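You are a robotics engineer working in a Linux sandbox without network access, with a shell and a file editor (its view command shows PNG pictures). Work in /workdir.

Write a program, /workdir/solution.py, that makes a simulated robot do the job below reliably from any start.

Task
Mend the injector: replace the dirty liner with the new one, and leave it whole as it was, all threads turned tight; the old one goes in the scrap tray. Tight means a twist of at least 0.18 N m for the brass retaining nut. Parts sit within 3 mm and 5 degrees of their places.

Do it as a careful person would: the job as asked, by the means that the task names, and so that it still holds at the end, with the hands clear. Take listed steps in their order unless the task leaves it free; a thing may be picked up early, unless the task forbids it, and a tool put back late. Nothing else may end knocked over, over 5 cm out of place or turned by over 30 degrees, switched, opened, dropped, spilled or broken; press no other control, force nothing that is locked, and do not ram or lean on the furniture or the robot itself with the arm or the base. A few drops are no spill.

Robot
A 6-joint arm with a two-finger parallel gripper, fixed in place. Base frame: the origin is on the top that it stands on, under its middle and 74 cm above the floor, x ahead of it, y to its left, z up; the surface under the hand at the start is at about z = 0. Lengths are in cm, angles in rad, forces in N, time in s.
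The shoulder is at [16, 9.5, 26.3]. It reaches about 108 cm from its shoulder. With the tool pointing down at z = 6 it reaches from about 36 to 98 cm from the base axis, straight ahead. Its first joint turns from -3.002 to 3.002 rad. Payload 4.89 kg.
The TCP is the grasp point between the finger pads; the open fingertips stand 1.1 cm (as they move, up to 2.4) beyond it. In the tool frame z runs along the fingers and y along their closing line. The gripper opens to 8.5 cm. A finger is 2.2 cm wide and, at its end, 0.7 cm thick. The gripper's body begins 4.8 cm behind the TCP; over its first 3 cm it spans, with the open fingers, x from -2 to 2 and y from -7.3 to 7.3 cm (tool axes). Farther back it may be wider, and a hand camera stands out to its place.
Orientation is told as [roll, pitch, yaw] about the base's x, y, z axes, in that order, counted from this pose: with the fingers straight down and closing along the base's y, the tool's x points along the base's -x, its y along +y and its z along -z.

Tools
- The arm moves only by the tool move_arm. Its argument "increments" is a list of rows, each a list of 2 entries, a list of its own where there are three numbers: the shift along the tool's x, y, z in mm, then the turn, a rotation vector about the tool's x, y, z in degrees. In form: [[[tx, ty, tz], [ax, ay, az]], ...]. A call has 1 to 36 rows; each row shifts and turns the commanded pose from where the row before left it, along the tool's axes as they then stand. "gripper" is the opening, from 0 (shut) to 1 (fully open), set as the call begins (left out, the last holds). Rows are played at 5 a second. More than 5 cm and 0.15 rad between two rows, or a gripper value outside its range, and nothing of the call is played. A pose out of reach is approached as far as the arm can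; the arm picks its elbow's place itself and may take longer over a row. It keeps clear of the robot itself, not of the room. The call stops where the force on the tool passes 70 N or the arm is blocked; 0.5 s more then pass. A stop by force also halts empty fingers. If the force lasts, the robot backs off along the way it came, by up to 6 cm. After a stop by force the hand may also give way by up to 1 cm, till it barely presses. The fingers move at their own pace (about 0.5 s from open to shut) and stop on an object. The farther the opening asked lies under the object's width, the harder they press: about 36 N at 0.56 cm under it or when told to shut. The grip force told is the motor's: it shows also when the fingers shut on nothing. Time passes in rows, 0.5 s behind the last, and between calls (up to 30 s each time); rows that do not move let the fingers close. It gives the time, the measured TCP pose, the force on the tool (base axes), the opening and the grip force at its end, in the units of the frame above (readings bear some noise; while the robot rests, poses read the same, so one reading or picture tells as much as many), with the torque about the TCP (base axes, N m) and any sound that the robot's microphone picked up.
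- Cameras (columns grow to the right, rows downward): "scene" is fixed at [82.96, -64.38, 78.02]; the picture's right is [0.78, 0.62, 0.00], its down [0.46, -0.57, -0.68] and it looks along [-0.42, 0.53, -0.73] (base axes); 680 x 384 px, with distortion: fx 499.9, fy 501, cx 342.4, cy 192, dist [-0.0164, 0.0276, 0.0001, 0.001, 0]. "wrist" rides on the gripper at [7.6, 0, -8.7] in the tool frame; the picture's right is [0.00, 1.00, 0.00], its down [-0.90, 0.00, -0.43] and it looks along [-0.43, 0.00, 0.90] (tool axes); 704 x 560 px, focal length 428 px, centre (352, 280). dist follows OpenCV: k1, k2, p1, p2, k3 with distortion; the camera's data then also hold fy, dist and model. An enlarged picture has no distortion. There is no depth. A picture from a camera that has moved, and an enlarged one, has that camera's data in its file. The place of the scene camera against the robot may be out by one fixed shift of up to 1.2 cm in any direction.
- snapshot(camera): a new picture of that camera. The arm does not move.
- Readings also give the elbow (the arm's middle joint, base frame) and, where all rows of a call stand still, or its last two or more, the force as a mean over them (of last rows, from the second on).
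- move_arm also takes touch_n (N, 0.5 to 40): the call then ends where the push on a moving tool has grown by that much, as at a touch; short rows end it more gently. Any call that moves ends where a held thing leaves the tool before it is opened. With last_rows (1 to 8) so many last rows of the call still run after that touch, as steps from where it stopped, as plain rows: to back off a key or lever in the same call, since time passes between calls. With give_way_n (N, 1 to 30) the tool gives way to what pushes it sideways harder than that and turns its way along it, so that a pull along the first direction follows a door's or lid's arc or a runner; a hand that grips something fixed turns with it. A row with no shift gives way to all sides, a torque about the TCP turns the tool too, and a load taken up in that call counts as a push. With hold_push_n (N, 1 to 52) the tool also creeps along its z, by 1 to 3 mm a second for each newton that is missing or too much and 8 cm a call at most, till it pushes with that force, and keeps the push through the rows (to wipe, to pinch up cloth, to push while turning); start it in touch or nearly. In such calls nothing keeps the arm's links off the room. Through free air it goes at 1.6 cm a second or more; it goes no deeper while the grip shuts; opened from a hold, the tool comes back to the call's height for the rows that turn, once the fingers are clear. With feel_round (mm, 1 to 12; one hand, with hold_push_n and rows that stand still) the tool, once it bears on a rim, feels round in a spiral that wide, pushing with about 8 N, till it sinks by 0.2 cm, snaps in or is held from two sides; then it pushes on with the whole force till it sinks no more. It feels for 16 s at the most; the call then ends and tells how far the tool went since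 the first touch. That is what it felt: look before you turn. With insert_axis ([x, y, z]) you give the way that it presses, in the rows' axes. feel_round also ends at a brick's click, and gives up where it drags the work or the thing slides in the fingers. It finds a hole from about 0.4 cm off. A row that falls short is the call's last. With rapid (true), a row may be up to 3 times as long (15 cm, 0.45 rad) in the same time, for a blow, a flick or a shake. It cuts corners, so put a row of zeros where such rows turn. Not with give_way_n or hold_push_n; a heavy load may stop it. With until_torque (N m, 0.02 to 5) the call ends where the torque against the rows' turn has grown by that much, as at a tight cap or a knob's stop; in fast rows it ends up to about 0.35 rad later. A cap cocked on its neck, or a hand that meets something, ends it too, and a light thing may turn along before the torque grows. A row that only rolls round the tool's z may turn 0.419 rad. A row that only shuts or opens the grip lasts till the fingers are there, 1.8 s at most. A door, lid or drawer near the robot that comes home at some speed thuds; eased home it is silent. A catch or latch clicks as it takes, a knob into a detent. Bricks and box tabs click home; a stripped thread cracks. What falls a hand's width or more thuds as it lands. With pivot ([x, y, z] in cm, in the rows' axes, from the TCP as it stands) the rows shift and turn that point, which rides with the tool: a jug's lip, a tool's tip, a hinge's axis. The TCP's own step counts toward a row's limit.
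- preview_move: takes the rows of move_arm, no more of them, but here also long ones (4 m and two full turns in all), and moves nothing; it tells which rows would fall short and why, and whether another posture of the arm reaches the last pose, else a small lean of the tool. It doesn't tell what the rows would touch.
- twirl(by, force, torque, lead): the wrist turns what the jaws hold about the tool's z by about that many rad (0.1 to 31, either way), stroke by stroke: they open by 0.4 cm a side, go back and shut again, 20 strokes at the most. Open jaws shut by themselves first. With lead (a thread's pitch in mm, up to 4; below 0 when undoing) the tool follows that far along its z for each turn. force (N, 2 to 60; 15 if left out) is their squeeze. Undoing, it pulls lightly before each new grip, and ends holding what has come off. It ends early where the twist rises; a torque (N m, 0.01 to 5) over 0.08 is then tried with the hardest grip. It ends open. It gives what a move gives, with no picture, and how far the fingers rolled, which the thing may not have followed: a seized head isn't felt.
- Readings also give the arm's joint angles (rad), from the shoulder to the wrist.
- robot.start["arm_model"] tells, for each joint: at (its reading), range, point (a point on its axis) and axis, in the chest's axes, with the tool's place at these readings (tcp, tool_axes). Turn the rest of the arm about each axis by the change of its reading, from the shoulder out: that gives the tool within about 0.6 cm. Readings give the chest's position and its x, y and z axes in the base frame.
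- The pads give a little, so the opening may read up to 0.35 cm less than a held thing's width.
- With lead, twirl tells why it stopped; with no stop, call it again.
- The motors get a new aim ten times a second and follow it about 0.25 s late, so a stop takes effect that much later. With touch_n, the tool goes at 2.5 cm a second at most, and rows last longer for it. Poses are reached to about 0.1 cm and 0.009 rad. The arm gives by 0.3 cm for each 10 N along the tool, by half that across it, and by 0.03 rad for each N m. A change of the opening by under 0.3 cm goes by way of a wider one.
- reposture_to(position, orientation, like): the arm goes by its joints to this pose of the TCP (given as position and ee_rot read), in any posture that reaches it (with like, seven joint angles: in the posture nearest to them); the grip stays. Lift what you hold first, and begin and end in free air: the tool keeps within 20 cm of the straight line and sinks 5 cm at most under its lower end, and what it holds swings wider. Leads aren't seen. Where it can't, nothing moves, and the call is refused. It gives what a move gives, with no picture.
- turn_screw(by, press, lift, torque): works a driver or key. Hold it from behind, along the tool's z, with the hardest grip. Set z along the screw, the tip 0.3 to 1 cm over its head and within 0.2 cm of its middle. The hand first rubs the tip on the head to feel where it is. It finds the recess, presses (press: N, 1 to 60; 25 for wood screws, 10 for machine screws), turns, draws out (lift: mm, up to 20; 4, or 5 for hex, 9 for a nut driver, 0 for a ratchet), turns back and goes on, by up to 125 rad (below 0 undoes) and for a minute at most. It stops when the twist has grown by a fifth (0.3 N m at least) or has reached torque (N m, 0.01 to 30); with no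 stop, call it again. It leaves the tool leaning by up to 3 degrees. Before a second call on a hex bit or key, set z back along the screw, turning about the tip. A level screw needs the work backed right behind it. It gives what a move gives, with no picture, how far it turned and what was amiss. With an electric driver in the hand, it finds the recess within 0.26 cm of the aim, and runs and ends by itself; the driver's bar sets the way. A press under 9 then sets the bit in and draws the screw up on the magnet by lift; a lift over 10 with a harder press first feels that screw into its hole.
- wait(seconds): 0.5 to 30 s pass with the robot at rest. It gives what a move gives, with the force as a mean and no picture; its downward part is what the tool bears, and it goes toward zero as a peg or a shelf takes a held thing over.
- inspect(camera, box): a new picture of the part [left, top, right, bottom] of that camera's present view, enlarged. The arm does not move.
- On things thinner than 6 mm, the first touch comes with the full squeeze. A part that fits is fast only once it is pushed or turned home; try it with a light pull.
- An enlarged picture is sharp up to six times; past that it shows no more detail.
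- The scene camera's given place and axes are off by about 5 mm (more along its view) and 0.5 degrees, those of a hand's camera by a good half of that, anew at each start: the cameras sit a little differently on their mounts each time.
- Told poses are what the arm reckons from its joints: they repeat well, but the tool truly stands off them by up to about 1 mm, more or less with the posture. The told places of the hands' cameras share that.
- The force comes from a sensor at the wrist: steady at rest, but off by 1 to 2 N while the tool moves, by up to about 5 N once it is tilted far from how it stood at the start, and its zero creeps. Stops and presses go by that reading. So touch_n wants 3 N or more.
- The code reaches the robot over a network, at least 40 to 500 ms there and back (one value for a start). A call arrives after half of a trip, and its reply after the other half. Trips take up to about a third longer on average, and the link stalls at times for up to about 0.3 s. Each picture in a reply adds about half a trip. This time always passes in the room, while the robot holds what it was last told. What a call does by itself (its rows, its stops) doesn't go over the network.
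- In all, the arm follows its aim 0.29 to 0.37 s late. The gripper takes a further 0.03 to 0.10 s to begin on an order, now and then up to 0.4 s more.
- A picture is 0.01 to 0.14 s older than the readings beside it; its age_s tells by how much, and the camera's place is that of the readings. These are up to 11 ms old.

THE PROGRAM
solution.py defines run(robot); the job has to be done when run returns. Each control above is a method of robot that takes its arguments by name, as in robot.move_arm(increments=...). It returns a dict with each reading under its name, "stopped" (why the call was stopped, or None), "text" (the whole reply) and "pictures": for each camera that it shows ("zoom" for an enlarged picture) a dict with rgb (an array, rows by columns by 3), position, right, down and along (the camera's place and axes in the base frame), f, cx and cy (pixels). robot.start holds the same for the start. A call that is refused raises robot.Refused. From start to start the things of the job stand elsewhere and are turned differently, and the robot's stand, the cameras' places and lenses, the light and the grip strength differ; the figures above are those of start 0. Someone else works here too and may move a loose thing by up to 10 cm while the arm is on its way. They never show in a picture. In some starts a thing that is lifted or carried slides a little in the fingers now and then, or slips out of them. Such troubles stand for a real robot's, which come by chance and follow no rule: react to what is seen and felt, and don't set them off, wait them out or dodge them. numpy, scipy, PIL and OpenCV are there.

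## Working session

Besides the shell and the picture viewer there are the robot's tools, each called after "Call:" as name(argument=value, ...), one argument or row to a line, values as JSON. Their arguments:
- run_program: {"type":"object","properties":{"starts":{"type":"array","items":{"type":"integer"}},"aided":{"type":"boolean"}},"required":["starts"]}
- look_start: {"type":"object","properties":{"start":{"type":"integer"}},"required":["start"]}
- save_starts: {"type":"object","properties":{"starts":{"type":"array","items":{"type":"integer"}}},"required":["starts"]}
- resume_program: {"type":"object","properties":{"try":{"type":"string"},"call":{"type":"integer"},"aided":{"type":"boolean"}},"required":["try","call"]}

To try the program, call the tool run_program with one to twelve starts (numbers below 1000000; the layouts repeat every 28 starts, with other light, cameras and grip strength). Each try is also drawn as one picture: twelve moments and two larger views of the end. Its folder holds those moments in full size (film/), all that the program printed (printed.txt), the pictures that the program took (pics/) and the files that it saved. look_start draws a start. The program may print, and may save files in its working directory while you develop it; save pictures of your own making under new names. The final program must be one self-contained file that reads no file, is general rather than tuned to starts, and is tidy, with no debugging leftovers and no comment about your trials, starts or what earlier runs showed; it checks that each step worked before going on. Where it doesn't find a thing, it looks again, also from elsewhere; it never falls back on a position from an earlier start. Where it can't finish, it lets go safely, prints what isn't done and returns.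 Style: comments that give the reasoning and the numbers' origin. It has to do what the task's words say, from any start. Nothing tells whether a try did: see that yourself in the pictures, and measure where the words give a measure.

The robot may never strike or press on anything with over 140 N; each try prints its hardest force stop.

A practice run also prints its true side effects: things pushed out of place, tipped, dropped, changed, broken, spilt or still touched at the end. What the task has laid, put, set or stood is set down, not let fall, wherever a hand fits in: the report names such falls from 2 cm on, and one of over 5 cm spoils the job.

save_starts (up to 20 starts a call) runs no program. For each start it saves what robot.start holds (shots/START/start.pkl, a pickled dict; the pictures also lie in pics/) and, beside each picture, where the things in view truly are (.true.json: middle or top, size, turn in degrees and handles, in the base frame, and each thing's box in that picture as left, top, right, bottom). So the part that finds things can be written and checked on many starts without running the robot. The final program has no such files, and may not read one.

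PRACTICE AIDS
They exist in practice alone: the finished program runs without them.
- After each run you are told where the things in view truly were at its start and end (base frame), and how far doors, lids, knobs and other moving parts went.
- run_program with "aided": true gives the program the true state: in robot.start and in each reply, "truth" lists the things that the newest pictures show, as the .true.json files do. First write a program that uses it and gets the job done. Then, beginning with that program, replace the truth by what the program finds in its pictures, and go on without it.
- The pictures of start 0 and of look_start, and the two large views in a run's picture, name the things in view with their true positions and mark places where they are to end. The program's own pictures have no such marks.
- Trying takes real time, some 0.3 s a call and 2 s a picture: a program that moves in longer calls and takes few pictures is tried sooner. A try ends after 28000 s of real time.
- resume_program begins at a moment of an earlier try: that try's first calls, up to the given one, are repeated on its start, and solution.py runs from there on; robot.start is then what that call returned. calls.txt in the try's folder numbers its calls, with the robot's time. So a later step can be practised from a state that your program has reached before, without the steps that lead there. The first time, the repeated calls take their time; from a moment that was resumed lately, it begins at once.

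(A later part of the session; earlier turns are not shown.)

```bash
cd /workdir && cat src/70_job.py
```

```text
# ---------------------------------------------------------- handling the parts

LEAN_BACK, LEAN_OVER = -0.75, 0.95      # at which the camera, or the wrist, nears the top
LEANS = (-0.75, -0.5, -0.25, 0.0, 0.25, 0.5, 0.7, 0.85)


class Handler(Scout):
    """Picks the parts up however they lie, sets them down and fits them on."""

    def __init__(self, robot):
        super().__init__(robot)
        self.looked = None      # the held part's pose in the tool frame as the camera saw it

    def take(self, shape, pose, p, axes, opening=None):
        """Comes down to a grip from a little above it and shuts the fingers."""
        arm, opening = self.arm, opening or shape.opening
        if apart(arm.aim, p) > 1.5 or np.trace(arm.aim_axes.T @ axes) < 2.99:
            self.travel(p + 4 * UP, axes, opening)
        else:
            arm.move(at_height(p, max(arm.aim[2], p[2] + 1)), axes, opening=opening)
        if arm.move(p, step=0.5, touch=6):
            if arm.p[2] > p[2] + 0.25:
                raise Trouble(f'the fingers met something beside the {shape.name}')
            arm.shift(0.15 * UP)    # off the surface that the part lies on
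        arm.settle(0 * X, p)
        self.grip(shape, pose)
        self.looked = self.see_grasp()

    def grip(self, shape, pose):
        self.arm.grip(shape.width, shape.name)
        self.held, self.grasp = shape, pose.seen_from(self.arm.p, self.arm.axes)
        self.lost.discard(shape)
        # The flat pads have centred the part and squared it to themselves.
        self.grasp.foot[1] = self.grasp.axis[1] = 0
        self.bench.clouds.pop(shape.name, None)
        self.arm.ease()

    def release(self):
        shape, pose = self.held, self.held_pose()
        self.held, self.places[shape] = None, pose
        self.arm.open(shape.opening)
        return pose

    def see_grasp(self, leeway=1, sunk=0.0):
        """The held part's pose in the tool frame as one picture shows it, and its score."""
        arm, shape, pose = self.arm, self.held, self.held_pose()
        pose.foot[2] -= sunk
        _, y, z = arm.axes.T
        view = arm.zoom(pose.at(0.6 * shape.length), 5.0 + 0.2 * shape.length)
        freedom = (shifts(0.12 * leeway, UP) + shifts(0.08 * leeway, np.cross(y, UP))
                   + shifts(0.02, y) + turns(0.015 * leeway, y))
        return fit(shape, [view], pose, freedom, arm.p + 1.6 * z).seen_from(arm.p, arm.axes)

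    def check_grasp(self):
        """Follows a part that has slid between the pads.

        One picture tells depth poorly, so what counts is whether the part's ends have
        moved across the line of sight since the last look.
        """
        before, now = self.looked, self.see_grasp(3)
        for sunk in (1.2, 2.4):     # the pads cover 3 cm of a part at the most
            if now.score < 0.75 * before.score:
                now = max(now, self.see_grasp(3, sunk), key=lambda pose: pose.score)
        if now.score < 0.6 * before.score:
            self.arm.pause()
            self.arm.check_hold()
            return
        moves = [norm(np.cross(now.at(z) - before.at(z), unit(before.at(z) - CAMERA))[1:2])
                 for z in (0, self.held.length)]
        if max(moves) > 0.18:
            change = X + UP     # the pads leave no play across them
            self.grasp = Pose(self.grasp.foot + change * (now.foot - before.foot),
                              unit(self.grasp.axis + change * (now.axis - before.axis)))
            self.looked = now

    def lean_upright(self):
        """The lean of the hand at which the held part stands upright."""
        return np.arctan2(self.grasp.axis[0], -self.grasp.axis[2])

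    def lean_flat(self):
        """Of the two leans at which it lies flat, the one that the hand comes nearer to."""
        return min(wrap(self.lean_upright() + np.array([1, -1]) * np.pi / 2),
                   key=lambda lean: abs(lean - 0.4))

    def placing(self, point, target, lean):
        """Options that bring a point of the held part to a target, at each yaw."""
        return [(0, target - axes @ self.grasp.at(point), axes)
                for axes in (hand_axes(yaw, lean) for yaw in self.yaws(target))]

    def pull_off(self, clear):
        """Draws the held part straight up till its foot is over a height."""
        for _ in range(4):
            if not self.arm.shift((clear + 0.5 - self.held_pose().foot[2]) * UP, step=0.5, touch=7):
                return
            self.arm.ease()
        raise Trouble(f'the {self.held.name} sticks')

    def grips(self, shape, pose, floor, erect):
        """Options for gripping a part.  One that lies is gripped aslant, to be stood up."""
        tilt = np.arccos(np.clip(pose.axis[2], -1, 1))
        yaws, waists = self.yaws(pose.foot), [shape.waist]
        if 0.15 < tilt < np.pi - 0.15:
            yaws = np.arctan2(pose.axis[1], pose.axis[0]) + np.array([0, np.pi])
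            # A liner may be taken anywhere below its O-ring, to be laid where there is room.
            waists += [3.9, 2.5, 1.0] * (shape.width < 1)
        for yaw, waist, lean in product(yaws, waists, LEANS):
            axes = hand_axes(yaw, lean)
            towards_top = 1 if pose.axis @ heading(yaw) >= 0 or tilt > 3 else -1
            left = lean - towards_top * tilt        # the lean at which it will be upright
            if tilt < 0.9:
                p = pose.at(shape.hold - fingertips(shape.width))
                p[2] = max(p[2] - 1.1 * abs(np.sin(left) * (tilt > 0.15)), floor + 0.12)
                cost = 4 * abs(left)
            elif lean * towards_top >= (0.7 if waist > 6 else -0.5):    # clear of the O-ring
                # The pads' lowest corner goes beside the part's waist, 0.12 cm over the top.
                p = pose.at(waist)
                p[2] = max(p[2] - (0.8 if tilt > 3 else shape.width / 2 + 0.15), floor) + 0.12
                stands = LEAN_BACK <= left <= LEAN_OVER and waist == shape.waist
                cost = abs(left) + 10 * (not stands) if erect else 1.5 * abs(lean)
            else:
                continue
            tip = axes @ np.array([-1.1 * np.clip(lean / 0.8, -1, 1), 0, fingertips(shape.width)])
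            yield cost, p - at_height(tip, lowest(axes, shape.width)[0]), axes

    def pick_up(self, shape, erect=True):
        """Finds a part, grips it however it lies and lifts it clear of what is round it."""
        for _ in range(4):
            pose = self.locate(shape)
            floor = self.bench.support(pose.at(shape.length / 2))
            options = list(self.grips(shape, pose, floor, erect))
            without = [shape.name, 'injector'] if self.on_injector(pose) else [shape.name]
            if pose.axis[2] <= 0.99:
                self.lost.add(shape)    # a lying part may roll at any touch
            for opening in (shape.opening, shape.width + 0.7):
                with suppress(NoWay):
                    p, axes = self.choose(options, opening, without, floor, least=0.05)
                    self.take(shape, pose, p, axes, opening)
                    rise = SOCKET - LINER_SPARE if shape is LINER else 1.0
                    self.pull_off(shape.entry if self.on_injector(pose) else pose.foot[2] + rise)
                    return
            self.nudge(shape, pose, floor)
        raise Trouble(f'the fingers can not get round the {shape.name}')

    def nudge(self, shape, pose, floor):
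        """Pushes a part by 4 cm with the shut fingers, to where it has more room."""
        body, middle = self.bench.clouds[shape.name], pose.at(shape.length / 2)
        obstacles = self.bench.obstacles(middle, [shape.name], floor)
        nearest, options = KDTree(obstacles), []
        for way, lean, turn in product(ring(1.0, 0, 16), (0.0, 0.4), np.arange(4) * np.pi / 2):
            room = [nearest.query(body + s * way)[0].min() for s in range(5)]
            axes = hand_axes(np.arctan2(way[1], way[0]) + turn, lean)
            p = middle + (((body - middle) @ way).min() - 1.4) * way - fingertips(0) * axes[:, 2]
            p[2] = max(floor + 0.15, middle[2] - 0.4) - lowest(axes, 0)[0]
            if min(room) > min(room[0], 0.6) - 0.15 and clearance(obstacles, p + 4 * way, axes, 0):
                options.append((lean - 2 * min(room[-1], 3), p, axes, way))
        p, axes, way = self.choose(options, 0, floor=floor, least=0.05)
        self.lost.add(shape)
        self.travel(p, axes, 0)
        self.arm.shift(4.3 * way, step=0.4, touch=4)
        self.arm.shift(3 * UP - 0.3 * way, touch=GUARD)

    def free_spots(self):
        """Bare places near the stand, with most room and furthest from tall things first."""
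        bench = self.bench
        free = ~bench.unseen
        for slab, (middle, yaw) in bench.slabs.items():
            free &= slab.outside(bench.cells - middle, yaw) > 0
        cells = bench.cells[::3, ::3]
        room, elbow_room = bench.room(free)[::3, ::3], bench.room(~bench.tall())[::3, ::3]
        for pose in (pose for shape, pose in self.places.items() if shape.name in bench.clouds):
            room = np.minimum(room, np.linalg.norm(cells - at_height(pose.foot, 0), axis=2) - 3)
        reach = np.linalg.norm(cells, axis=2)
        cost = (np.linalg.norm(cells - at_height(self.seat, 0), axis=2) - 3 * np.minimum(room, 6)
                - 0.4 * np.minimum(elbow_room, 22) + 0.5 * np.maximum(48 - reach, 0))
        usable = (room > 4) & (reach > 40) & (reach < 85)
        return cells[usable][np.argsort(cost[usable])]

    def can_erect(self, p, axes):
        """Whether the held part, laid down from this pose, could get the grip that rights it."""
        options = list(self.grips(self.held, self.grasp.carried_by(p, axes), 0.0, True))
        best = min(option[0] for option in options)
        with suppress(NoWay):
            return bool(self.choose([option for option in options if option[0] < best + 0.2],
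                                    self.held.opening, least=0.6))
        return False

    def find_room(self, height, lean, stands):
        """Takes the held part's middle over a spot that is seen to be bare now."""
        taken = []
        for spot in self.free_spots()[:1200:6]:
            if len(taken) == 8 or any(apart(spot, other) < 6 for other in taken):
                continue
            taken.append(spot)
            # A part that is laid gets its top outwards, where the wrist will need room.
            outwards = unit(at_height(spot - self.seat, 0))
            options = [(-4 * outwards @ axes @ self.grasp.axis, p, axes) for _, p, axes
                       in self.placing(self.held.length / 2, spot + height * UP, lean)
                       if stands or self.can_erect(p, axes)]
            with suppress(NoWay):
                p, axes = self.choose(options, self.held.opening)
                upright = hand_axes(yaw_of(axes))   # or the fingers would hide the spot
                self.travel(at_height(spot, self.over_all(upright)), upright)
                view = self.arm.snapshot()
                if view.sample(view.bare(), grid(spot, 2.5, 0.5)).mean() > 0.6:
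                    self.travel(at_height(p, self.over_all(axes)), axes)
                    return spot, axes
                self.take_in(view, spot)
        raise Trouble(f'there is no room for the {self.held.name}')

    def park(self):
        """Sets the held part down on the bare top: upright if the grip allows, else lying."""
        arm, shape = self.arm, self.held
        upright, flat = self.lean_upright(), np.clip(self.lean_flat(), LEAN_BACK, LEAN_OVER)
        stands = LEAN_BACK - 0.05 < upright < LEAN_OVER + 0.05 and shape.width > 1
        turn, height = (0, shape.length / 2) if stands else (flat - upright, shape.width / 2)
        if shape is NUT and not stands and abs(flat - self.lean_flat()) > 0.2:
            turn, height = np.pi, shape.length / 2      # it stays upside down for now
        spot, axes = self.find_room(height, upright + turn, stands)
        for above, step, touch in ((1.5, 4.0, 6), (-1.0, 0.2, 4)):
            self.check_grasp()
            axes = hand_axes(yaw_of(axes), self.lean_upright() + turn)
            p = spot + (height + above) * UP - axes @ self.grasp.at(shape.length / 2)
            if arm.move(p, axes, step, touch):
                break
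        else:
            raise Trouble(f'the {shape.name} met no work top')
        pose = self.release()
        self.remember(shape, Pose(at_height(pose.foot, 0), UP) if stands else pose)
        arm.shift(-2 * axes[:, 2] + 2 * UP)

    def fetch(self, shape):
        """Gets a part into a grip that is fit for putting it on, by as many steps as it takes."""
        for _ in range(5):
            if not self.held:
                self.pick_up(shape)
            lean, pads = self.lean_upright(), fingertips(shape.width) * UP
            by_its_top = (pads - self.grasp.foot) @ self.grasp.axis > 6.0
            if abs(lean) < 0.3 or by_its_top and LEAN_BACK - 0.05 < lean < LEAN_OVER + 0.05:
                return
            self.park()
        raise Trouble(f'the {shape.name} can not be stood up')

    def fit_on(self):
        """Lowers the held part along the injector's axis till it rests where it belongs."""
        arm, shape = self.arm, self.held
        options = self.placing(0, at_height(self.seat, shape.home), self.lean_upright())
        _, axes = self.choose(options, shape.opening, without=['injector'])
        # Pads that hold a liner aslant meet the injector first; it slides the last bit alone.
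        slack = 0.7 if shape is LINER else 0.25
        # If a try ends on a rim, the next ones go round the aim, a chamfer's width off.
        offsets = np.vstack([np.zeros((2, 3)), ring(0.15, 0, 6), ring(0.3, 0, 10)])
        for attempt, offset in enumerate(offsets):
            if attempt % 6 == 0:
                self.locate_stand(axes)
            self.check_grasp()
            axes = hand_axes(yaw_of(axes), self.lean_upright())
            target = at_height(self.seat + offset, shape.entry + 0.6)
            if arm.move(target - axes @ self.grasp.foot, axes, touch=GUARD):
                raise Trouble(f'the {shape.name} met something over the injector')
            arm.settle(self.grasp.foot, target)
            for push in (4, 6):
                arm.shift((shape.home - 0.6 - self.held_pose().foot[2]) * UP, step=0.2, touch=push)
                height = self.held_pose().foot[2]
                if height < shape.home + slack:
                    return
                if height > shape.entry - 0.4:
                    break
                arm.settle(self.grasp.foot, target, tries=2)
            self.pull_off(shape.entry + 0.2)
        raise Trouble(f'the {shape.name} does not go on')


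# -------------------------------------------------------------------- the job

# N m.  0.18 is asked, a reading may be 0.04 off, and the stand starts to turn at about 0.6.
TWIST_ENOUGH, TWIST_SOUGHT = 0.25, 0.33


class Job(Handler):
    def __init__(self, robot):
        super().__init__(robot)
        self.nut_height = NUT_TIGHT     # of its foot while it is on the thread
        self.nut_at_start = None        # and as the camera saw it before it was undone

    def seated(self, shape):
        """Whether the nut or the head is still in its place, or has slipped back into it."""
        pose = self.locate(shape) if shape in self.lost else self.places.get(shape)
        return pose is None or self.on_injector(pose) and pose.foot[2] < shape.home + 0.3

    def remove(self, shape, take_off):
        """Parks a part of the injector; one that has fallen well clear can wait where it is."""
        if not self.held:
            if self.seated(shape):
                take_off()
            elif apart(self.places[shape].foot, self.seat) < 3.0:
                self.pick_up(shape)
            else:
                return
        self.park()

    def see_nut(self):
        """The height of the nut on the injector, as a look from just above the cap tells it."""
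        self.locate_stand(hand_axes(bearing(self.seat) - WRIST_TURN + 0.1), NUT.opening)
        view = self.arm.zoom(self.seat + 1.5 * UP, 7.0)
        return fit(NUT_ON, [view], Pose(at_height(self.seat, NUT_TIGHT), UP),
                   shifts(0.04, X, Y) + shifts(0.3, UP)).foot[2]

    def grip_nut(self, wrist):
        """Takes the nut on the injector from above, with the last joint at this angle."""
        arm, axes = self.arm, hand_axes(bearing(self.seat) - wrist)
        # A side load at the end of a stroke means that the stand may have been dragged.
        centred = self.held and norm(arm.force[:2]) < 3.5
        if self.held:
            self.release()
        if not centred:
            self.locate_stand(axes, NUT.opening)
        nut = Pose(at_height(self.seat, self.nut_height), UP)
        if centred:
            arm.move(nut.at(NUT.hold), hand_axes(yaw_of(arm.aim_axes)))
            arm.roll(wrist - arm.wrist)
            arm.settle(0 * X, self.seat, tries=2)
            self.grip(NUT, nut)
        else:
            self.take(NUT, nut, nut.at(NUT.hold), axes)

    def undo_nut(self):
        """Unscrews the nut in strokes of the wrist and lifts it over the head."""
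        arm = self.arm
        self.nut_at_start = self.nut_at_start or self.see_nut()
        for _ in range(7):
            self.grip_nut(WRIST_TURN - 0.1)
            if self.nut_height < NUT_FREE:
                # A push of about 3 N steadies the stand.  In the last turn a pull of as
                # much frees the nut as soon as the thread ends.
                arm.shift((0.1 if self.nut_height > NUT_FREE - PITCH else -0.1) * UP)
                self.screw(-WRIST_TURN - arm.wrist, step=0.3, until_torque=0.5)
            if self.nut_height > NUT_FREE - 0.05:
                if not arm.shift(0.8 * UP, step=0.15, touch=6):
                    break
                self.nut_height = NUT_FREE - 0.05
        else:
            raise Trouble('the nut does not come off')
        self.nut_height = NUT_FREE
        self.looked = self.see_grasp()
        self.pull_off(NUT.entry)

    def remove_nut(self):
        self.remove(NUT, self.undo_nut)

    def screw(self, angle, **options):
        """Turns the nut and follows its thread; tells whether the twist ended the stroke."""
        before = self.arm.wrist
        ended = self.arm.roll(angle, PITCH * angle / (2 * np.pi), **options)
        self.nut_height -= PITCH * (self.arm.wrist - before) / (2 * np.pi)
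        self.nut_height = np.clip(self.nut_height, NUT_TIGHT, NUT_FREE)
        return ended

    def lift_head(self):
        """Lifts the head off, with its green cap as tight on it as it was."""
        self.top = HEAD
        options = [(0, self.seat + HEAD.hold * UP, hand_axes(a)) for a in self.yaws(self.seat)]
        _, axes = self.choose(options, HEAD.opening, without=['injector', HEAD.name])
        self.locate_stand(axes, HEAD.opening)
        self.take(HEAD, Pose(self.seat, UP), self.seat + HEAD.hold * UP, axes)
        self.top = LINED
        self.pull_off(HEAD.entry)

    def remove_head(self):
        self.remove(HEAD, self.lift_head)

    def draw_liner(self):
        """Pulls the dirty liner out with the hand leaning back, so that it can be laid flat."""
        self.top = LINED
        tip = np.array([0.4, 0, fingertips(LINER.width)])
        options = [(0, self.seat + 0.5 * UP - axes @ tip, axes)
                   for axes in (hand_axes(a, -0.35) for a in self.yaws(self.seat))]
        _, axes = self.choose(options, LINER.opening, without=['injector'])
        self.locate_stand(hand_axes(yaw_of(axes)), LINER.opening)
        p = self.seat + 0.5 * UP - axes @ tip
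        self.arm.move(p + 4 * UP, axes)
        self.take(OLD_LINER, Pose(at_height(self.seat, LINER_HOME), UP), p, axes)
        self.top = BORE
        self.pull_off(SEAT)

    def scrap_liner(self):
        """Lays the dirty liner in the middle of the tray, as flat as the grip allows."""
        arm = self.arm
        if not self.held:
            if OLD_LINER not in self.places or self.sits(STILL_LINED):
                self.draw_liner()
            elif self.in_tray(self.locate(OLD_LINER)):
                return
            else:
                self.pick_up(OLD_LINER, erect=False)
        flat = self.lean_flat()
        for _ in range(3):
            middle, tray_yaw = self.bench.slabs[TRAY]
            options = []
            for yaw in tray_yaw + np.arange(12) * np.pi / 6:
                for lean in np.clip(flat, LEAN_BACK, LEAN_OVER) * np.array([1, 0.9, 0.8]):
                    axes = hand_axes(yaw, lean)
                    p = at_height(middle - axes @ self.grasp.at(3.9), TRAY.floor + self.hang(axes))
                    options.append((8 * abs(flat - lean) + abs(np.sin(yaw - tray_yaw)), p, axes))
            p, axes = self.choose(options, LINER.opening, floor=TRAY.floor)
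            self.travel(at_height(p, self.over_all(axes)), axes)
            if not self.take_in(arm.snapshot(), middle, TRAY):
                self.find_slab(TRAY)
            if apart(middle, self.bench.slabs[TRAY][0]) < 1.0:
                break
        self.travel(p + 1.2 * UP, axes)
        # A liner that meets the floor aslant swings flat between the pads.
        arm.move(at_height(p, TRAY.floor + 0.1 - lowest(axes, LINER.width)[0]), step=0.2, touch=3)
        laid = self.release()
        arm.shift(-4 * axes[:, 2] + 2 * UP)
        mark = at_height(laid.at(OLD_LINER.mark), TRAY.floor + 0.35)
        view = arm.zoom(mark, 14.0)
        seen = patch(OLD_LINER, view, mark)
        if (seen is None or TRAY.outside(seen - middle, tray_yaw) > -1.0
                or view.sample(view.mask('yellow'), seen + ring(1.0, 0)[None]).mean() < 0.5):
            self.lost.add(OLD_LINER)
            raise Trouble('the dirty liner does not show in the tray')

    def in_tray(self, liner):
        middle, yaw = self.bench.slabs[TRAY]
        return all(TRAY.outside(end - middle, yaw) < 0.3 and end[2] < TRAY.height
                   for end in (liner.foot, liner.at(LINER.length)))

    def sits(self, shows):
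        """Whether the injector's top looks as it should with a part in its place."""
        pose = self.look_closely(shows, self.seat, hand_axes(yaw_of(self.arm.aim_axes)))
        # The camera looks aslant, so a part that stands 0.3 cm too high seems 0.2 cm aside.
        return pose is not None and apart(pose.foot, self.seat) < 0.2

    def refit(self, shape, shows):
        """Puts a liner or the head into place, unless it slipped right into it."""
        if shape in self.lost and self.sits(shows):
            self.lost.discard(shape)
            return
        self.fetch(shape)
        self.fit_on()
        self.release()
        self.lost.add(shape)    # till it is seen to sit
        self.arm.shift(3 * UP)
        if not self.sits(shows):
            raise Trouble(f'the {shape.name} does not sit in its place')
        self.lost.discard(shape)

    def insert_liner(self):
        self.refit(LINER, NEWLY_LINED)
        self.top = LINED

    def refit_head(self):
        self.refit(HEAD, HEAD)
        self.top = HEAD

    def refit_nut(self):
        self.fetch(NUT)
        self.fit_on()
        self.top, self.nut_height = CAP, NUT_FREE
        if abs(self.grasp.foot[0]) > 0.2 or abs(self.lean_upright()) > 0.05:
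            self.release()      # the wrist can only turn a nut that is on its own axis

    def draw_up(self, idle):
        """Turns the seated nut on in small steps and gives the greatest twist that it took.

        The pads of a weak grip creep round the nut instead; the twist then has a peak every
        0.52 rad, at each corner of the knurl.
        """
        arm, peak = self.arm, 0.0
        for _ in range(20):
            if peak >= TWIST_SOUGHT or arm.wrist > WRIST_TURN + 0.15:
                break
            self.screw(0.04)
            peak = max(peak, arm.twist - idle)
        return peak

    def tighten(self):
        """Screws the nut down in strokes, draws it up to the twist and sees that it is down."""
        arm = self.arm
        for _ in range(10):
            if not self.held or arm.wrist > 0:
                self.grip_nut(0.1 - WRIST_TURN)
            idle = arm.twist
            arm.shift(-0.05 * UP)
            # The stop comes 0.35 s late and the twist grows by 1.7 N m a radian, so the
            # stroke that may end the thread goes at 0.4 rad a second.
            step = 0.25 if self.nut_height - PITCH > NUT_TIGHT + 0.05 else 0.08
            if self.screw(WRIST_TURN - arm.wrist, step=step, until_torque=0.1):
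                twist = self.draw_up(idle)
                if twist >= TWIST_ENOUGH:
                    break
        else:
            raise Trouble('the nut does not get tight')
        self.release()
        if self.see_nut() > self.nut_at_start + 0.25:
            # A whole turn too high: it has jammed on its thread and has to start anew.
            self.places.pop(NUT)
            self.remove_nut()
            self.refit_nut()
            raise Trouble('the nut jammed before it was down')
        print(f'The nut is tight at {twist:.2f} N m.')

    def recover(self, trouble):
        """Gets the hand free after a mishap; a part that is safe in the fingers stays there."""
        arm = self.arm
        if self.chosen and not isinstance(trouble, Slipped):
            self.shunned.append(self.chosen)
        if self.held:
            shape, pose = self.held, self.held_pose()
            caught = self.on_injector(pose) and pose.foot[2] < shape.entry
            if caught or isinstance(trouble, Slipped):
                self.held, self.places[shape] = None, pose
                self.lost.add(shape)
                arm.open(shape.opening)
        with suppress(Trouble):
            arm.move(at_height(arm.aim, max(arm.aim[2], self.over_all(arm.axes))), touch=GUARD)

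    def give_up(self):
        """Sets down what the hand holds and takes the hand out of the way."""
        for attempt in range(4):
            try:
                if self.held and attempt < 2:
                    self.park()
                elif self.held:     # for want of a better place, on whatever is below
                    self.arm.move(at_height(self.arm.aim, 0), step=0.5, touch=4)
                    self.release()
                self.arm.move(at_height(self.arm.aim, HIGH), touch=GUARD)
                return
            except (Trouble, self.robot.Refused) as trouble:
                self.recover(trouble)

    def work(self):
        steps = [('finding the things', self.survey),
                 ('taking the nut off', self.remove_nut),
                 ('taking the head off', self.remove_head),
                 ('scrapping the dirty liner', self.scrap_liner),
                 ('putting the new liner in', self.insert_liner),
                 ('putting the head back', self.refit_head),
                 ('putting the nut back', self.refit_nut),
                 ('tightening the nut', self.tighten)]
        for number, (name, step) in enumerate(steps):
            for _ in range(4):
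                try:
                    step()
                    break
                except (Trouble, self.robot.Refused) as trouble:
                    print(f'While {name}: {trouble}.')
                    self.recover(trouble)
            else:
                self.give_up()
                print('Not done:', ', '.join(name for name, _ in steps[number:]))
                return
        self.arm.move(at_height(self.arm.aim, 25.0))
        print('The injector is mended.')


def run(robot):
    Job(robot).work()
```

```bash
cd /workdir && ls runs | tail -5; ls runs/*022* | head -30; cat dev.py; cat sh.py; cat drop.py
```

```text
022_start131
022_start132
022_start133
022_start134
022_start135
runs/022_start124:
calls.txt
film
film.png
log.txt
pics
printed.txt
solution.py

runs/022_start125:
calls.txt
film
film.png
log.txt
pics
printed.txt
solution.py

runs/022_start126:
calls.txt
film
film.png
log.txt
pics
printed.txt
solution.py

runs/022_start127:
calls.txt
film

# ---------------- dev hooks
import functools, traceback, sys
np.set_printoptions(precision=2, suppress=True, linewidth=200)
_log=open('log.txt','w'); _truth={}; _n=[0]; _t=[0]
def L(*a): print(*a,file=_log,flush=True)
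_print=print
def print(*a,**k):
    _print(*a,**k)
    if 'file' not in k: _print('>>>',*a,file=_log,flush=True)
class Spy:
    def __init__(s,r): s.r=r; s.start=r.start; s.Refused=r.Refused
    def __getattr__(s,name):
        def call(**k):
            r=getattr(s.r,name)(**k); _n[0]+=1; _t[0]=r.get('time_s',_t[0])
            for t in r.get('truth') or []: _truth[t['name']]=t
            if name=='move_arm':
                rows=np.array(k['increments']); o={a:(round(b,3)) for a,b in k.items() if a!='increments'}
                ex=[l for l in r['text'].split('\n') if l.split(':')[0] not in ('time_s','position','ee_rot','contact_force','mean force','wrist_torque','finger_gap','grasp_force','joint angles','elbow','chest position','chest axes',"joints allow a turn about the tool's z of")]
                L(f"  #{_n[0]} t{r['time_s']} n{len(rows)} d{rows[:,0].sum(0).round(1)} r{rows[:,1].sum(0).round(0)} {o} p{r['position']} rot{r['ee_rot']} F{r.get('mean force',r['contact_force'])} Tz{r['wrist_torque'][2]} gap{r['finger_gap']} gf{r['grasp_force']} j6 {r['joint angles'][-1]}",[e[:110] for e in ex] or '')
            elif name=='preview_move':
                if 'would fall short' in r['text']: L(f'  #{_n[0]} preview',r['text'][:120])
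            else: L(f'  #{_n[0]} {name}')
            return r
        return call
def _fmt(x):
    if isinstance(x,Pose): return f'Pose({x.foot},{x.axis},{x.score:.2f})'
    if isinstance(x,Shape): return x.name
    if isinstance(x,np.ndarray): return str(x) if x.size<7 else 'M'
    if isinstance(x,(tuple,list)): return '('+','.join(map(_fmt,x))+')' if len(x)<5 else f'[{len(x)}]'
    if isinstance(x,float): return f'{x:.2f}'
    return type(x).__name__ if isinstance(x,(View,Job)) else str(x)
def _wrap(f,name,after=None):
    @functools.wraps(f)
    def g(*a,**k):
        r=f(*a,**k)
        L(f'{name} -> {_fmt(r)}',after(*a) if after else ''); return r
    return g
def _tr(*names): return ' '.join(f"TRUE {n} {_truth[n]['centre']} tilt {_truth[n].get('tilt')} yaw {_truth[n].get('yaw')}" for n in _truth if any(m in n for m in names) and 'centre' in _truth[n])
_key=lambda sh:{'brass nut':'nut','septum head':'septum head','injector':'stand'}.get(sh.name,sh.name)
_fit=fit
def fit(shape,views,guess,freedom,pivot=None,seeds=4):
    r=_fit(shape,views,guess,freedom,pivot,seeds)
    if seeds>1: L('    fit',shape.name,_fmt(r),'guess',guess.foot,_tr(_key(shape)))
    return r
Job.examine=_wrap(Job.examine,"examine",lambda j,sh,*a:_tr(_key(sh))); Job.sightings=_wrap(Job.sightings,"sightings"); Job.sits=_wrap(Job.sits,"sits"); Job.nudge=_wrap(Job.nudge,"nudge"); Job.park=_wrap(Job.park,"park",lambda j:_tr("nut","head","liner"))
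spot_slab=_wrap(spot_slab,'spot_slab',lambda v,sl,*a:sl.name+' '+_tr(sl.name)); spot_injector=_wrap(spot_injector,'spot_injector')
Job.calibrate=_wrap(Job.calibrate,'calibrate',lambda j:f'mount {np.array2string(j.arm.mount,precision=4)} seat {j.seat}')
_g=lambda j,*a:f'{j.held.name} grasp {np.array2string(j.grasp.foot,precision=3)} {np.array2string(j.grasp.axis,precision=3)}'
Job.check_grasp=_wrap(Job.check_grasp,'check_grasp',_g); Job.grip=_wrap(Job.grip,'grip',_g)
_sg=Job.see_grasp
def _see(j,*a):
    r=_sg(j,*a); L('see_grasp',j.held.name,np.array2string(r.foot,precision=3),np.array2string(r.axis,precision=3),round(r.score,2)); return r
Job.see_grasp=_see
mounting=_wrap(mounting,'mounting'); Job.see_nut=_wrap(Job.see_nut,'see_nut')
for _m in ('survey','remove_nut','remove_head','scrap_liner','insert_liner','refit_head','refit_nut','tighten'):
    if hasattr(Job,_m): setattr(Job,_m,_wrap(getattr(Job,_m),'=== '+_m))
_run=run
def run(robot):
    try: _run(Spy(robot))
    except Exception: L(traceback.format_exc()); _print('CRASH',traceback.format_exc()[-200:])
import sys,re
# sh.py run from_marker to_marker [max]  -> compact log
L=open(f'runs/{sys.argv[1]}/log.txt').read().split('\n')
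f=lambda m,d:(next((i for i,l in enumerate(L) if (l.startswith(f'  {m} ') if m[0]=='#' else m in l)),d))
a,b=f(sys.argv[2],0),f(sys.argv[3],len(L))
for l in L[a:b+1][:int(sys.argv[4]) if len(sys.argv)>4 else 999]:
    l=re.sub(r"\['stopped in row (\d+): (.{0,40}).*",r'STOP\1 \2',l); l=re.sub(r' +',' ',l).replace(', ',' ').replace("'",'').replace('{} ','').replace('r[0. 0. 0.] ','').replace('d[0. 0. 0.] ','').replace('[ ','[')
    l=re.sub(r' t\d+\.\d+','',l); l=re.sub(r'gf\S+ ','',l); l=re.sub(r'rot\[-?0\.0\d* -?0\.0\d* (\S+)\]',r'y\1',l)
    print(l[:220])

# ---------------- deliberate drops (practice only)
def _install(plan):
    _mv=Arm.move; st={'step':None,'job':None,'done':set()}
    _rng=np.random.default_rng(SEED[0])
    for m in ('remove_nut','remove_head','scrap_liner','insert_liner','refit_head','refit_nut','tighten'):
        def mk(f,m):
            def g(j): st['step'],st['job']=m,j; return f(j)
            return g
        setattr(Job,m,mk(getattr(Job,m),m))
    def move(arm,p,axes=None,step=4.0,touch=None,opening=None):
        j=st['job']; mode=plan.get(st['step'])
        if j and j.held and mode and st['step'] not in st['done'] and (touch==7 if mode=='lift' else apart(arm.aim,p)>6 and not touch):
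            st['done'].add(st['step']); ax=arm.aim_axes if axes is None else axes
            if mode=='slide':
                d=_rng.uniform(.3,2.6 if j.held is HEAD else 1.0); L('SLIDE',j.held.name,d)
                for g in (j.grasp,j.looked): g.foot=g.foot+d*arm.axes.T@UP
                return _mv(arm,p,axes,step,touch,opening)
            way=path(arm.aim,arm.aim_axes,p,ax,0.1); q,a=way[int(_rng.uniform(.1,.9)*len(way))]
            if mode=='tilt':
                a=a@turned(_rng.uniform(.5,.9)*Y); q=q+UP
            try: _mv(arm,q,a)
            except Trouble as e: L('no way to drop',e); return _mv(arm,p,axes,step,touch,opening)
            L('DROP',mode,j.held.name,q)
            d=(arm.aim_axes.T@(unit(p-q)*(0 if mode=='lift' else _rng.uniform(5,25)))).tolist()
            arm.play([[d,[0,0,0]]]*2,gripper=(arm.width+0.4)/8.5); arm.play([STILL]*2,gripper=0.0); arm.aim,arm.aim_axes=arm.p,arm.axes; arm.check_hold()
        return _mv(arm,p,axes,step,touch,opening)
    Arm.move=move
SEED=[0]; _run2=run
def run(robot):
    SEED[0]=int(robot.start['pictures']['wrist']['rgb'].sum())+SALT
    r=np.random.default_rng(SEED[0]); plan=PLAN(r); L('PLAN',plan); _print(plan); _install(plan); _run2(robot)
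```

```bash
cd /workdir && cat runs/022_start133/printed.txt; grep -n "grip ->\|examine\|>>>\|park\|===" runs/022_start133/log.txt | cut -c1-200; cat plan.py; echo; for s in 117 123; do grep -n "grip ->\|examine\|>>>\|park" runs/021_start$s/log.txt | cut -c1-200; done
```

```text
While taking the nut off: the part slipped from the fingers.
While putting the nut back: the part slipped from the fingers.
While putting the nut back: the part slipped from the fingers.
The nut is tight at 0.45 N m.
The injector is mended.
35:=== survey -> None 
51:grip -> None brass nut grasp [0.015 0.    2.59 ] [-0.002  0.    -1.   ]
61:grip -> None brass nut grasp [-0.032  0.     2.525] [-0.  0. -1.]
73:grip -> None brass nut grasp [0.026 0.    2.61 ] [-0.002  0.    -1.   ]
85:grip -> None brass nut grasp [-0.066  0.     2.655] [ 0.002  0.    -1.   ]
95:>>> While taking the nut off: the part slipped from the fingers.
116:examine -> None 
135:examine -> Pose([ 58.97 -38.19   1.65],[-0.05 -0.01 -1.  ],0.55) 
136:=== remove_nut -> None 
143:grip -> None septum head grasp [-0.002  0.     3.61 ] [-0.004  0.    -1.   ]
165:park -> None 
166:=== remove_head -> None 
175:grip -> None dirty liner grasp [2.657 0.    8.674] [-0.34  0.   -0.94]
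192:=== scrap_liner -> None 
205:grip -> None new liner grasp [0.04 0.   8.99] [ 0.  0. -1.]
233:=== insert_liner -> None 
245:grip -> None septum head grasp [0.012 0.    3.25 ] [ 0.  0. -1.]
268:=== refit_head -> None 
274:examine -> Pose([ 58.95 -38.18   1.67],[-0.02  0.05 -1.  ],0.59) 
286:grip -> None brass nut grasp [-0.101  0.     1.051] [-0.438  0.     0.899]
292:>>> While putting the nut back: the part slipped from the fingers.
303:examine -> Pose([ 59.09 -38.35   1.66],[-0.04  0.02 -1.  ],0.58) 
315:grip -> None brass nut grasp [-0.129  0.     1.08 ] [-0.457  0.     0.889]
322:>>> While putting the nut back: the part slipped from the fingers.
333:examine -> Pose([ 58.85 -38.46   1.68],[-0.03  0.02 -1.  ],0.59) 
344:grip -> None brass nut grasp [0.116 0.    1.186] [-0.755  0.     0.655]
367:park -> None 
374:examine -> Pose([ 49.11 -39.24   1.77],[ 0.89 -0.45 -0.02],0.53) 
386:grip -> None brass nut grasp [1.229 0.    2.364] [-0.677  0.    -0.736]
409:park -> None 
424:grip -> None brass nut grasp [0.023 0.    2.45 ] [ 0.004  0.    -1.   ]
441:=== refit_nut -> None 
459:grip -> None brass nut grasp [-0.011  0.     2.578] [ 0.  0. -1.]
470:grip -> None brass nut grasp [0.021 0.    2.553] [ 0.  0. -1.]
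478:grip -> None brass nut grasp [0.023 0.    2.518] [-0.002  0.    -1.   ]
502:>>> The nut is tight at 0.45 N m.
503:=== tighten -> None 
505:>>> The injector is mended.
SALT=0
PLAN=lambda r:{'insert_liner':str(r.choice(['carry','tilt']))}
def MOVES(r):
    opts=[('remove_nut','stand'),('remove_head','stand'),('scrap_liner','tray'),('insert_liner','board'),('refit_head','head'),('refit_nut','nut'),('refit_nut','stand')]
    return dict(opts[i] for i in r.choice(len(opts),3,replace=False))

51:grip -> None brass nut grasp [0.03 0.   2.54] [ 0.005  0.    -1.   ]
66:grip -> None brass nut grasp [-0.017  0.     2.595] [ 0.004  0.    -1.   ]
76:grip -> None brass nut grasp [-0.015  0.     2.58 ] [-0.  0. -1.]
88:grip -> None brass nut grasp [-0.005  0.     2.615] [-0.003  0.    -1.   ]
101:>>> While taking the nut off: the part slipped from the fingers.
122:examine -> Pose([ 42.4  -36.53   1.69],[-0.01  0.02 -1.  ],0.57) 
136:grip -> None septum head grasp [0.04 0.   3.48] [-0.002  0.    -1.   ]
144:>>> While taking the head off: the part slipped from the fingers.
152:examine -> Pose([ 49.08 -28.99   8.76],[-0.    0.01  1.  ],0.55) 
165:grip -> None septum head grasp [0.052 0.    3.28 ] [-0.004  0.    -1.   ]
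187:park -> None 
198:grip -> None dirty liner grasp [2.676 0.    8.699] [-0.341  0.    -0.94 ]
227:grip -> None new liner grasp [0.052 0.    9.05 ] [-0.002  0.    -1.   ]
268:grip -> None septum head grasp [0.017 0.    3.28 ] [-0.002  0.    -1.   ]
302:examine -> Pose([ 42.43 -36.57   1.63],[-0.01  0.02 -1.  ],0.57) 
314:grip -> None brass nut grasp [-0.058  0.     1.112] [-0.629  0.     0.778]
337:park -> None 
344:examine -> Pose([ 49.42 -37.92   1.82],[-0.84 -0.55  0.02],0.52) 
356:grip -> None brass nut grasp [1.314 0.    2.416] [-0.645  0.    -0.764]
379:park -> None 
391:grip -> None brass nut grasp [0.013 0.    2.47 ] [ 0.001  0.    -1.   ]
420:grip -> None brass nut grasp [-0.053  0.     2.51 ] [ 0.004  0.    -1.   ]
430:grip -> None brass nut grasp [0.066 0.    2.495] [ 0.  0. -1.]
440:grip -> None brass nut grasp [-0.015  0.     2.411] [ 0.005  0.    -1.   ]
451:grip -> None brass nut grasp [-0.004  0.     2.616] [ 0.  0. -1.]
465:>>> The nut is tight at 0.52 N m.
468:>>> The injector is mended.
55:grip -> None brass nut grasp [-0.059  0.     2.57 ] [ 0.  0. -1.]
68:grip -> None brass nut grasp [0.008 0.    2.555] [-0.002  0.    -1.   ]
76:grip -> None brass nut grasp [0.017 0.    2.579] [-0.  0. -1.]
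84:grip -> None brass nut grasp [0.02  0.    2.604] [-0.001  0.    -1.   ]
109:park -> None 
124:grip -> None septum head grasp [0.01 0.   3.31] [ 0.003  0.    -1.   ]
146:park -> None 
158:grip -> None dirty liner grasp [2.901 0.    8.857] [-0.355  0.    -0.935]
185:grip -> None new liner grasp [0.008 0.    9.369] [-0.002  0.    -1.   ]
227:grip -> None septum head grasp [-0.019  0.     3.098] [ 0.009  0.    -1.   ]
260:grip -> None brass nut grasp [-0.017  0.     2.349] [ 0.01  0.   -1.  ]
267:>>> While putting the nut back: the part slipped from the fingers.
278:examine -> Pose([ 56.6  -38.21   1.48],[-0.01  0.02 -1.  ],0.60) 
284:grip -> None brass nut grasp [-0.116  0.     1.259] [-0.464  0.     0.886]
307:park -> None 
314:examine -> Pose([ 49.34 -40.39   1.67],[-0.05  0.03 -1.  ],0.56) 
325:grip -> None brass nut grasp [0.024 0.    1.228] [-0.652  0.     0.756]
348:park -> None 
355:examine -> Pose([ 50.13 -40.06   1.76],[-0.76 -0.65 -0.01],0.52) 
363:grip -> None brass nut grasp [1.251 0.    2.377] [-0.665  0.    -0.747]
386:park -> None 
396:grip -> None brass nut grasp [0.022 0.    2.52 ] [-0.004  0.    -1.   ]
421:grip -> None brass nut grasp [-0.025  0.     2.49 ] [-0.  0. -1.]
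430:grip -> None brass nut grasp [-0.075  0.     2.445] [ 0.  0. -1.]
443:grip -> None brass nut grasp [-0.038  0.     2.52 ] [ 0.004  0.    -1.   ]
456:grip -> None brass nut grasp [-0.014  0.     2.675] [ 0.002  0.    -1.   ]
472:>>> The nut is tight at 0.48 N m.
475:>>> The injector is mended.
```

```bash
cd /workdir && sed -n 275,293p runs/022_start133/log.txt | cut -c1-260; echo; sed -n 310,323p runs/022_start133/log.txt | cut -c1-260; echo; sed -n 279,296p runs/021_start123/log.txt | cut -c1-260
```

```text
  #236 t264.5 n1 d[  0.    0.  -11.3] r[0. 0. 0.] {} p[59.14, -35.58, 18.13] rot[0.0, 0.0, -1.611] F[-0.1, 0.6, -0.3] Tz0.0 gap3.4 gf0.1 j6 0.81 
  #237 t266.1 n5 d[-28.    0.1  -5.7] r[-0. 29.  2.] {} p[58.96, -38.47, 18.09] rot[-0.001, 0.501, -1.644] F[-0.5, 1.6, 0.3] Tz-0.04 gap3.4 gf0.0 j6 0.628 
  #238 t271.4 n3 d[-55.1   0.  100.9] r[0. 0. 0.] {'touch_n': 10.0, 'gripper': 0.606} p[58.97, -38.52, 6.66] rot[-0.002, 0.503, -1.644] F[-0.6, 1.5, 0.4] Tz-0.06 gap5.2 gf0.1 j6 0.628 
  #239 t273.6 n8 d[-19.2   0.   35.1] r[0. 0. 0.] {'touch_n': 6} p[59.07, -38.49, 2.54] rot[-0.002, 0.503, -1.644] F[-0.8, 1.9, 0.7] Tz-0.08 gap5.2 gf0.1 j6 0.628 
  #240 t274.4 n1 d[-0.6 -1.2 -0.3] r[0. 0. 0.] {} p[58.91, -38.52, 2.6] rot[-0.002, 0.501, -1.644] F[-0.4, 1.6, 0.3] Tz-0.05 gap5.2 gf0.0 j6 0.627 
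  #241 t275.2 n1 d[-0.4 -0.1 -0.2] r[0. 0. 0.] {} p[58.85, -38.62, 2.58] rot[-0.002, 0.502, -1.644] F[-0.3, 1.7, 0.1] Tz-0.04 gap5.2 gf0.1 j6 0.625 
  #242 t276.1 n1 d[0.3 0.3 0.1] r[0. 0. 0.] {} p[58.92, -38.52, 2.57] rot[-0.002, 0.502, -1.644] F[-0.7, 1.5, 0.0] Tz-0.07 gap5.2 gf0.0 j6 0.627 
  #243 t276.9 n1 d[-0.4 -0.2 -0.2] r[0. 0. 0.] {} p[58.87, -38.62, 2.57] rot[-0.002, 0.502, -1.644] F[-0.6, 1.5, -0.2] Tz-0.06 gap5.2 gf0.1 j6 0.625 
  #244 t277.7 n1 d[0.3 0.1 0.1] r[0. 0. 0.] {} p[58.92, -38.54, 2.68] rot[-0.002, 0.501, -1.644] F[-0.5, 1.5, -0.4] Tz-0.05 gap5.2 gf0.0 j6 0.627 
  #245 t278.6 n1 d[-0.3 -0.2 -0.1] r[0. 0. 0.] {} p[58.86, -38.61, 2.56] rot[-0.002, 0.502, -1.644] F[-0.4, 1.4, 0.1] Tz-0.04 gap5.2 gf0.1 j6 0.625 
  #246 t280.4 n2 d[0. 0. 0.] r[0. 0. 0.] {'gripper': 0.0} p[58.87, -38.59, 2.64] rot[0.0, 0.501, -1.637] F[-0.92, 1.72, 0.55] Tz-0.07 gap3.6 gf27.7 j6 0.621 
grip -> None brass nut grasp [-0.101  0.     1.051] [-0.438  0.     0.899]
  #247 inspect
    fit brass nut Pose([ 58.86 -38.17   1.47],[ 0.    0.02 -1.  ],0.45) guess [ 58.9  -38.17   1.67] 
see_grasp brass nut [-0.192 -0.037  1.233] [-0.462  0.     0.887] 0.45
  #248 t283.1 n4 d[  7.2   0.  -13.2] r[0. 0. 0.] {'touch_n': 7} p[58.89, -38.63, 4.18] rot[-0.002, 0.501, -1.639] F[-0.6, 1.3, 1.0] Tz-0.07 gap0.0 gf22.1 j6 0.621 ['stopped in row 4: the held thing left the tool; the commanded pose is now the measured one']
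  #249 t284.2 n2 d[0. 0. 0.] r[0. 0. 0.] {} p[58.89, -38.63, 4.18] rot[0.0, 0.501, -1.639] F[-0.66, 1.54, 0.58] Tz-0.08 gap0.0 gf22.7 j6 0.621 
>>> While putting the nut back: the part slipped from the fingers.
  #250 t285.4 n1 d[0. 0. 0.] r[0. 0. 0.] {'gripper': 0.606} p[58.88, -38.63, 4.14] rot[0.002, 0.501, -1.637] F[-0.55, 1.45, 0.51] Tz-0.07 gap5.2 gf0.0 j6 0.621 

  #271 t319.9 n1 d[0.4 0.1 0.2] r[0. 0. 0.] {} p[59.05, -38.75, 2.64] rot[0.0, 0.498, -1.457] F[-1.0, 1.3, 0.6] Tz-0.06 gap5.2 gf0.2 j6 0.475 
  #272 t320.7 n1 d[-0.4  0.2 -0.2] r[0. 0. 0.] {} p[59.14, -38.81, 2.66] rot[0.0, 0.498, -1.457] F[-0.6, 1.6, 0.6] Tz-0.03 gap5.2 gf0.1 j6 0.475 
  #273 t321.5 n1 d[ 0.1 -0.4  0. ] r[0. 0. 0.] {} p[59.11, -38.91, 2.65] rot[0.0, 0.498, -1.457] F[-0.7, 1.7, 0.6] Tz-0.04 gap5.2 gf0.2 j6 0.475 
  #274 t322.4 n1 d[ 0.7 -0.1  0.4] r[-0.  0.  0.] {} p[59.05, -38.74, 2.65] rot[0.0, 0.498, -1.457] F[-0.6, 1.1, 0.5] Tz-0.03 gap5.2 gf0.0 j6 0.475 
  #275 t324.2 n2 d[0. 0. 0.] r[0. 0. 0.] {'gripper': 0.0} p[59.05, -38.76, 2.67] rot[0.0, 0.496, -1.457] F[-0.56, 1.12, 0.43] Tz-0.03 gap3.56 gf27.6 j6 0.475 
grip -> None brass nut grasp [-0.129  0.     1.08 ] [-0.457  0.     0.889]
  #276 inspect
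    fit brass nut Pose([ 58.97 -38.4    1.36],[-0.    0.01 -1.  ],0.44) guess [ 59.   -38.36   1.66] 
see_grasp brass nut [-0.296 -0.033  1.325] [-0.47  -0.     0.882] 0.44
  #277 t325.9 n4 d[  7.2   0.  -13.2] r[0. 0. 0.] {'touch_n': 7} p[59.04, -38.72, 4.13] rot[0.0, 0.496, -1.457] F[-0.6, 1.0, 0.1] Tz-0.04 gap3.6 gf0.1 j6 0.475 
  #292 t327.7 n4 d[  63.2    0.  -115.6] r[0. 0. 0.] {} p[59.06, -38.8, 4.16] rot[0.002, 0.496, -1.456] F[-0.3, 1.2, 0.8] Tz-0.03 gap0.0 gf21.4 j6 0.475 ['stopped in row 1: the held thing left the tool; the commanded pose is now the measured one']
  #293 t328.7 n2 d[0. 0. 0.] r[0. 0. 0.] {} p[59.04, -38.79, 4.13] rot[0.0, 0.496, -1.457] F[-0.5, 1.5, 0.51] Tz-0.02 gap0.0 gf21.5 j6 0.475 
>>> While putting the nut back: the part slipped from the fingers.
  #294 t329.9 n1 d[0. 0. 0.] r[0. 0. 0.] {'gripper': 0.606} p[59.02, -38.78, 4.09] rot[0.002, 0.494, -1.456] F[-0.57, 1.21, 0.67] Tz-0.06 gap5.2 gf0.1 j6 0.475 

  #230 t266.8 n1 d[ 0.   0.  -9.1] r[0. 0. 0.] {} p[50.34, -38.25, 17.94] rot[-0.002, -0.003, -1.996] F[-0.4, 0.5, 0.2] Tz0.02 gap5.2 gf0.1 j6 1.056 
  #231 t269.4 n9 d[ 6.  61.7 -0.2] r[  8.  29. -33.] {} p[56.68, -38.65, 17.92] rot[-0.002, 0.499, -1.396] F[1.5, -0.7, 0.9] Tz0.14 gap5.2 gf0.0 j6 0.401 
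  #232 t274.6 n3 d[-54.    0.   98.9] r[0. 0. 0.] {'touch_n': 10.0, 'gripper': 0.606} p[56.71, -38.69, 6.61] rot[-0.003, 0.501, -1.396] F[1.6, -0.7, 1.1] Tz0.17 gap5.2 gf0.1 j6 0.403 
  #233 t276.8 n8 d[-19.2   0.   35.1] r[0. 0. 0.] {'touch_n': 6} p[56.68, -38.69, 2.62] rot[-0.003, 0.501, -1.396] F[1.7, -0.6, 1.5] Tz0.16 gap5.2 gf0.1 j6 0.403 
  #234 t278.7 n2 d[0. 0. 0.] r[0. 0. 0.] {'gripper': 0.0} p[56.69, -38.7, 2.64] rot[-0.002, 0.499, -1.396] F[1.6, -0.65, 0.72] Tz0.13 gap3.55 gf23.7 j6 0.403 
grip -> None brass nut grasp [-0.116  0.     1.259] [-0.464  0.     0.886]
  #235 inspect
    fit brass nut Pose([ 56.61 -38.19   1.41],[-0.01  0.03 -1.  ],0.46) guess [ 56.6  -38.21   1.48] 
see_grasp brass nut [-0.135  0.011  1.33 ] [-0.455  0.     0.891] 0.46
  #236 t280.5 n4 d[  7.2   0.  -13.2] r[0. 0. 0.] {'touch_n': 7} p[56.71, -38.65, 4.14] rot[-0.002, 0.499, -1.396] F[2.0, 0.0, -0.2] Tz0.18 gap3.55 gf23.4 j6 0.403 
  #251 t283.3 n4 d[  64.1    0.  -117.3] r[0. 0. 0.] {} p[56.64, -38.6, 17.51] rot[-0.003, 0.501, -1.396] F[1.4, -0.9, 0.1] Tz0.13 gap3.55 gf24.3 j6 0.403 
  #252 t284.8 n4 d[ -4.  -74.8  -1.3] r[  0. -29.  -1.] {} p[49.39, -40.43, 17.46] rot[-0.003, 0.0, -1.379] F[0.1, 0.7, -0.7] Tz0.02 gap3.55 gf23.6 j6 0.401 
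  #253 snapshot
  #255 t286.4 n4 d[-4.7 -0.  -0.9] r[ 0. 28. -0.] {} p[49.48, -40.87, 17.56] rot[0.0, 0.482, -1.384] F[1.8, -0.4, -0.7] Tz0.17 gap3.55 gf23.5 j6 0.302 
  #256 t287.2 n1 d[-3.4  0.   6.5] r[0. 0. 0.] {} p[49.48, -40.87, 16.74] rot[0.0, 0.482, -1.384] F[1.5, -0.1, 0.2] Tz0.15 gap3.55 gf23.5 j6 0.302 
  #257 inspect
    fit brass nut Pose([ 49.37 -40.41  15.68],[-0.01  0.06 -1.  ],0.42) guess [ 49.39 -40.4   15.57] 
see_grasp brass nut [-0.07  -0.026  1.155] [-0.411 -0.     0.911] 0.42
```

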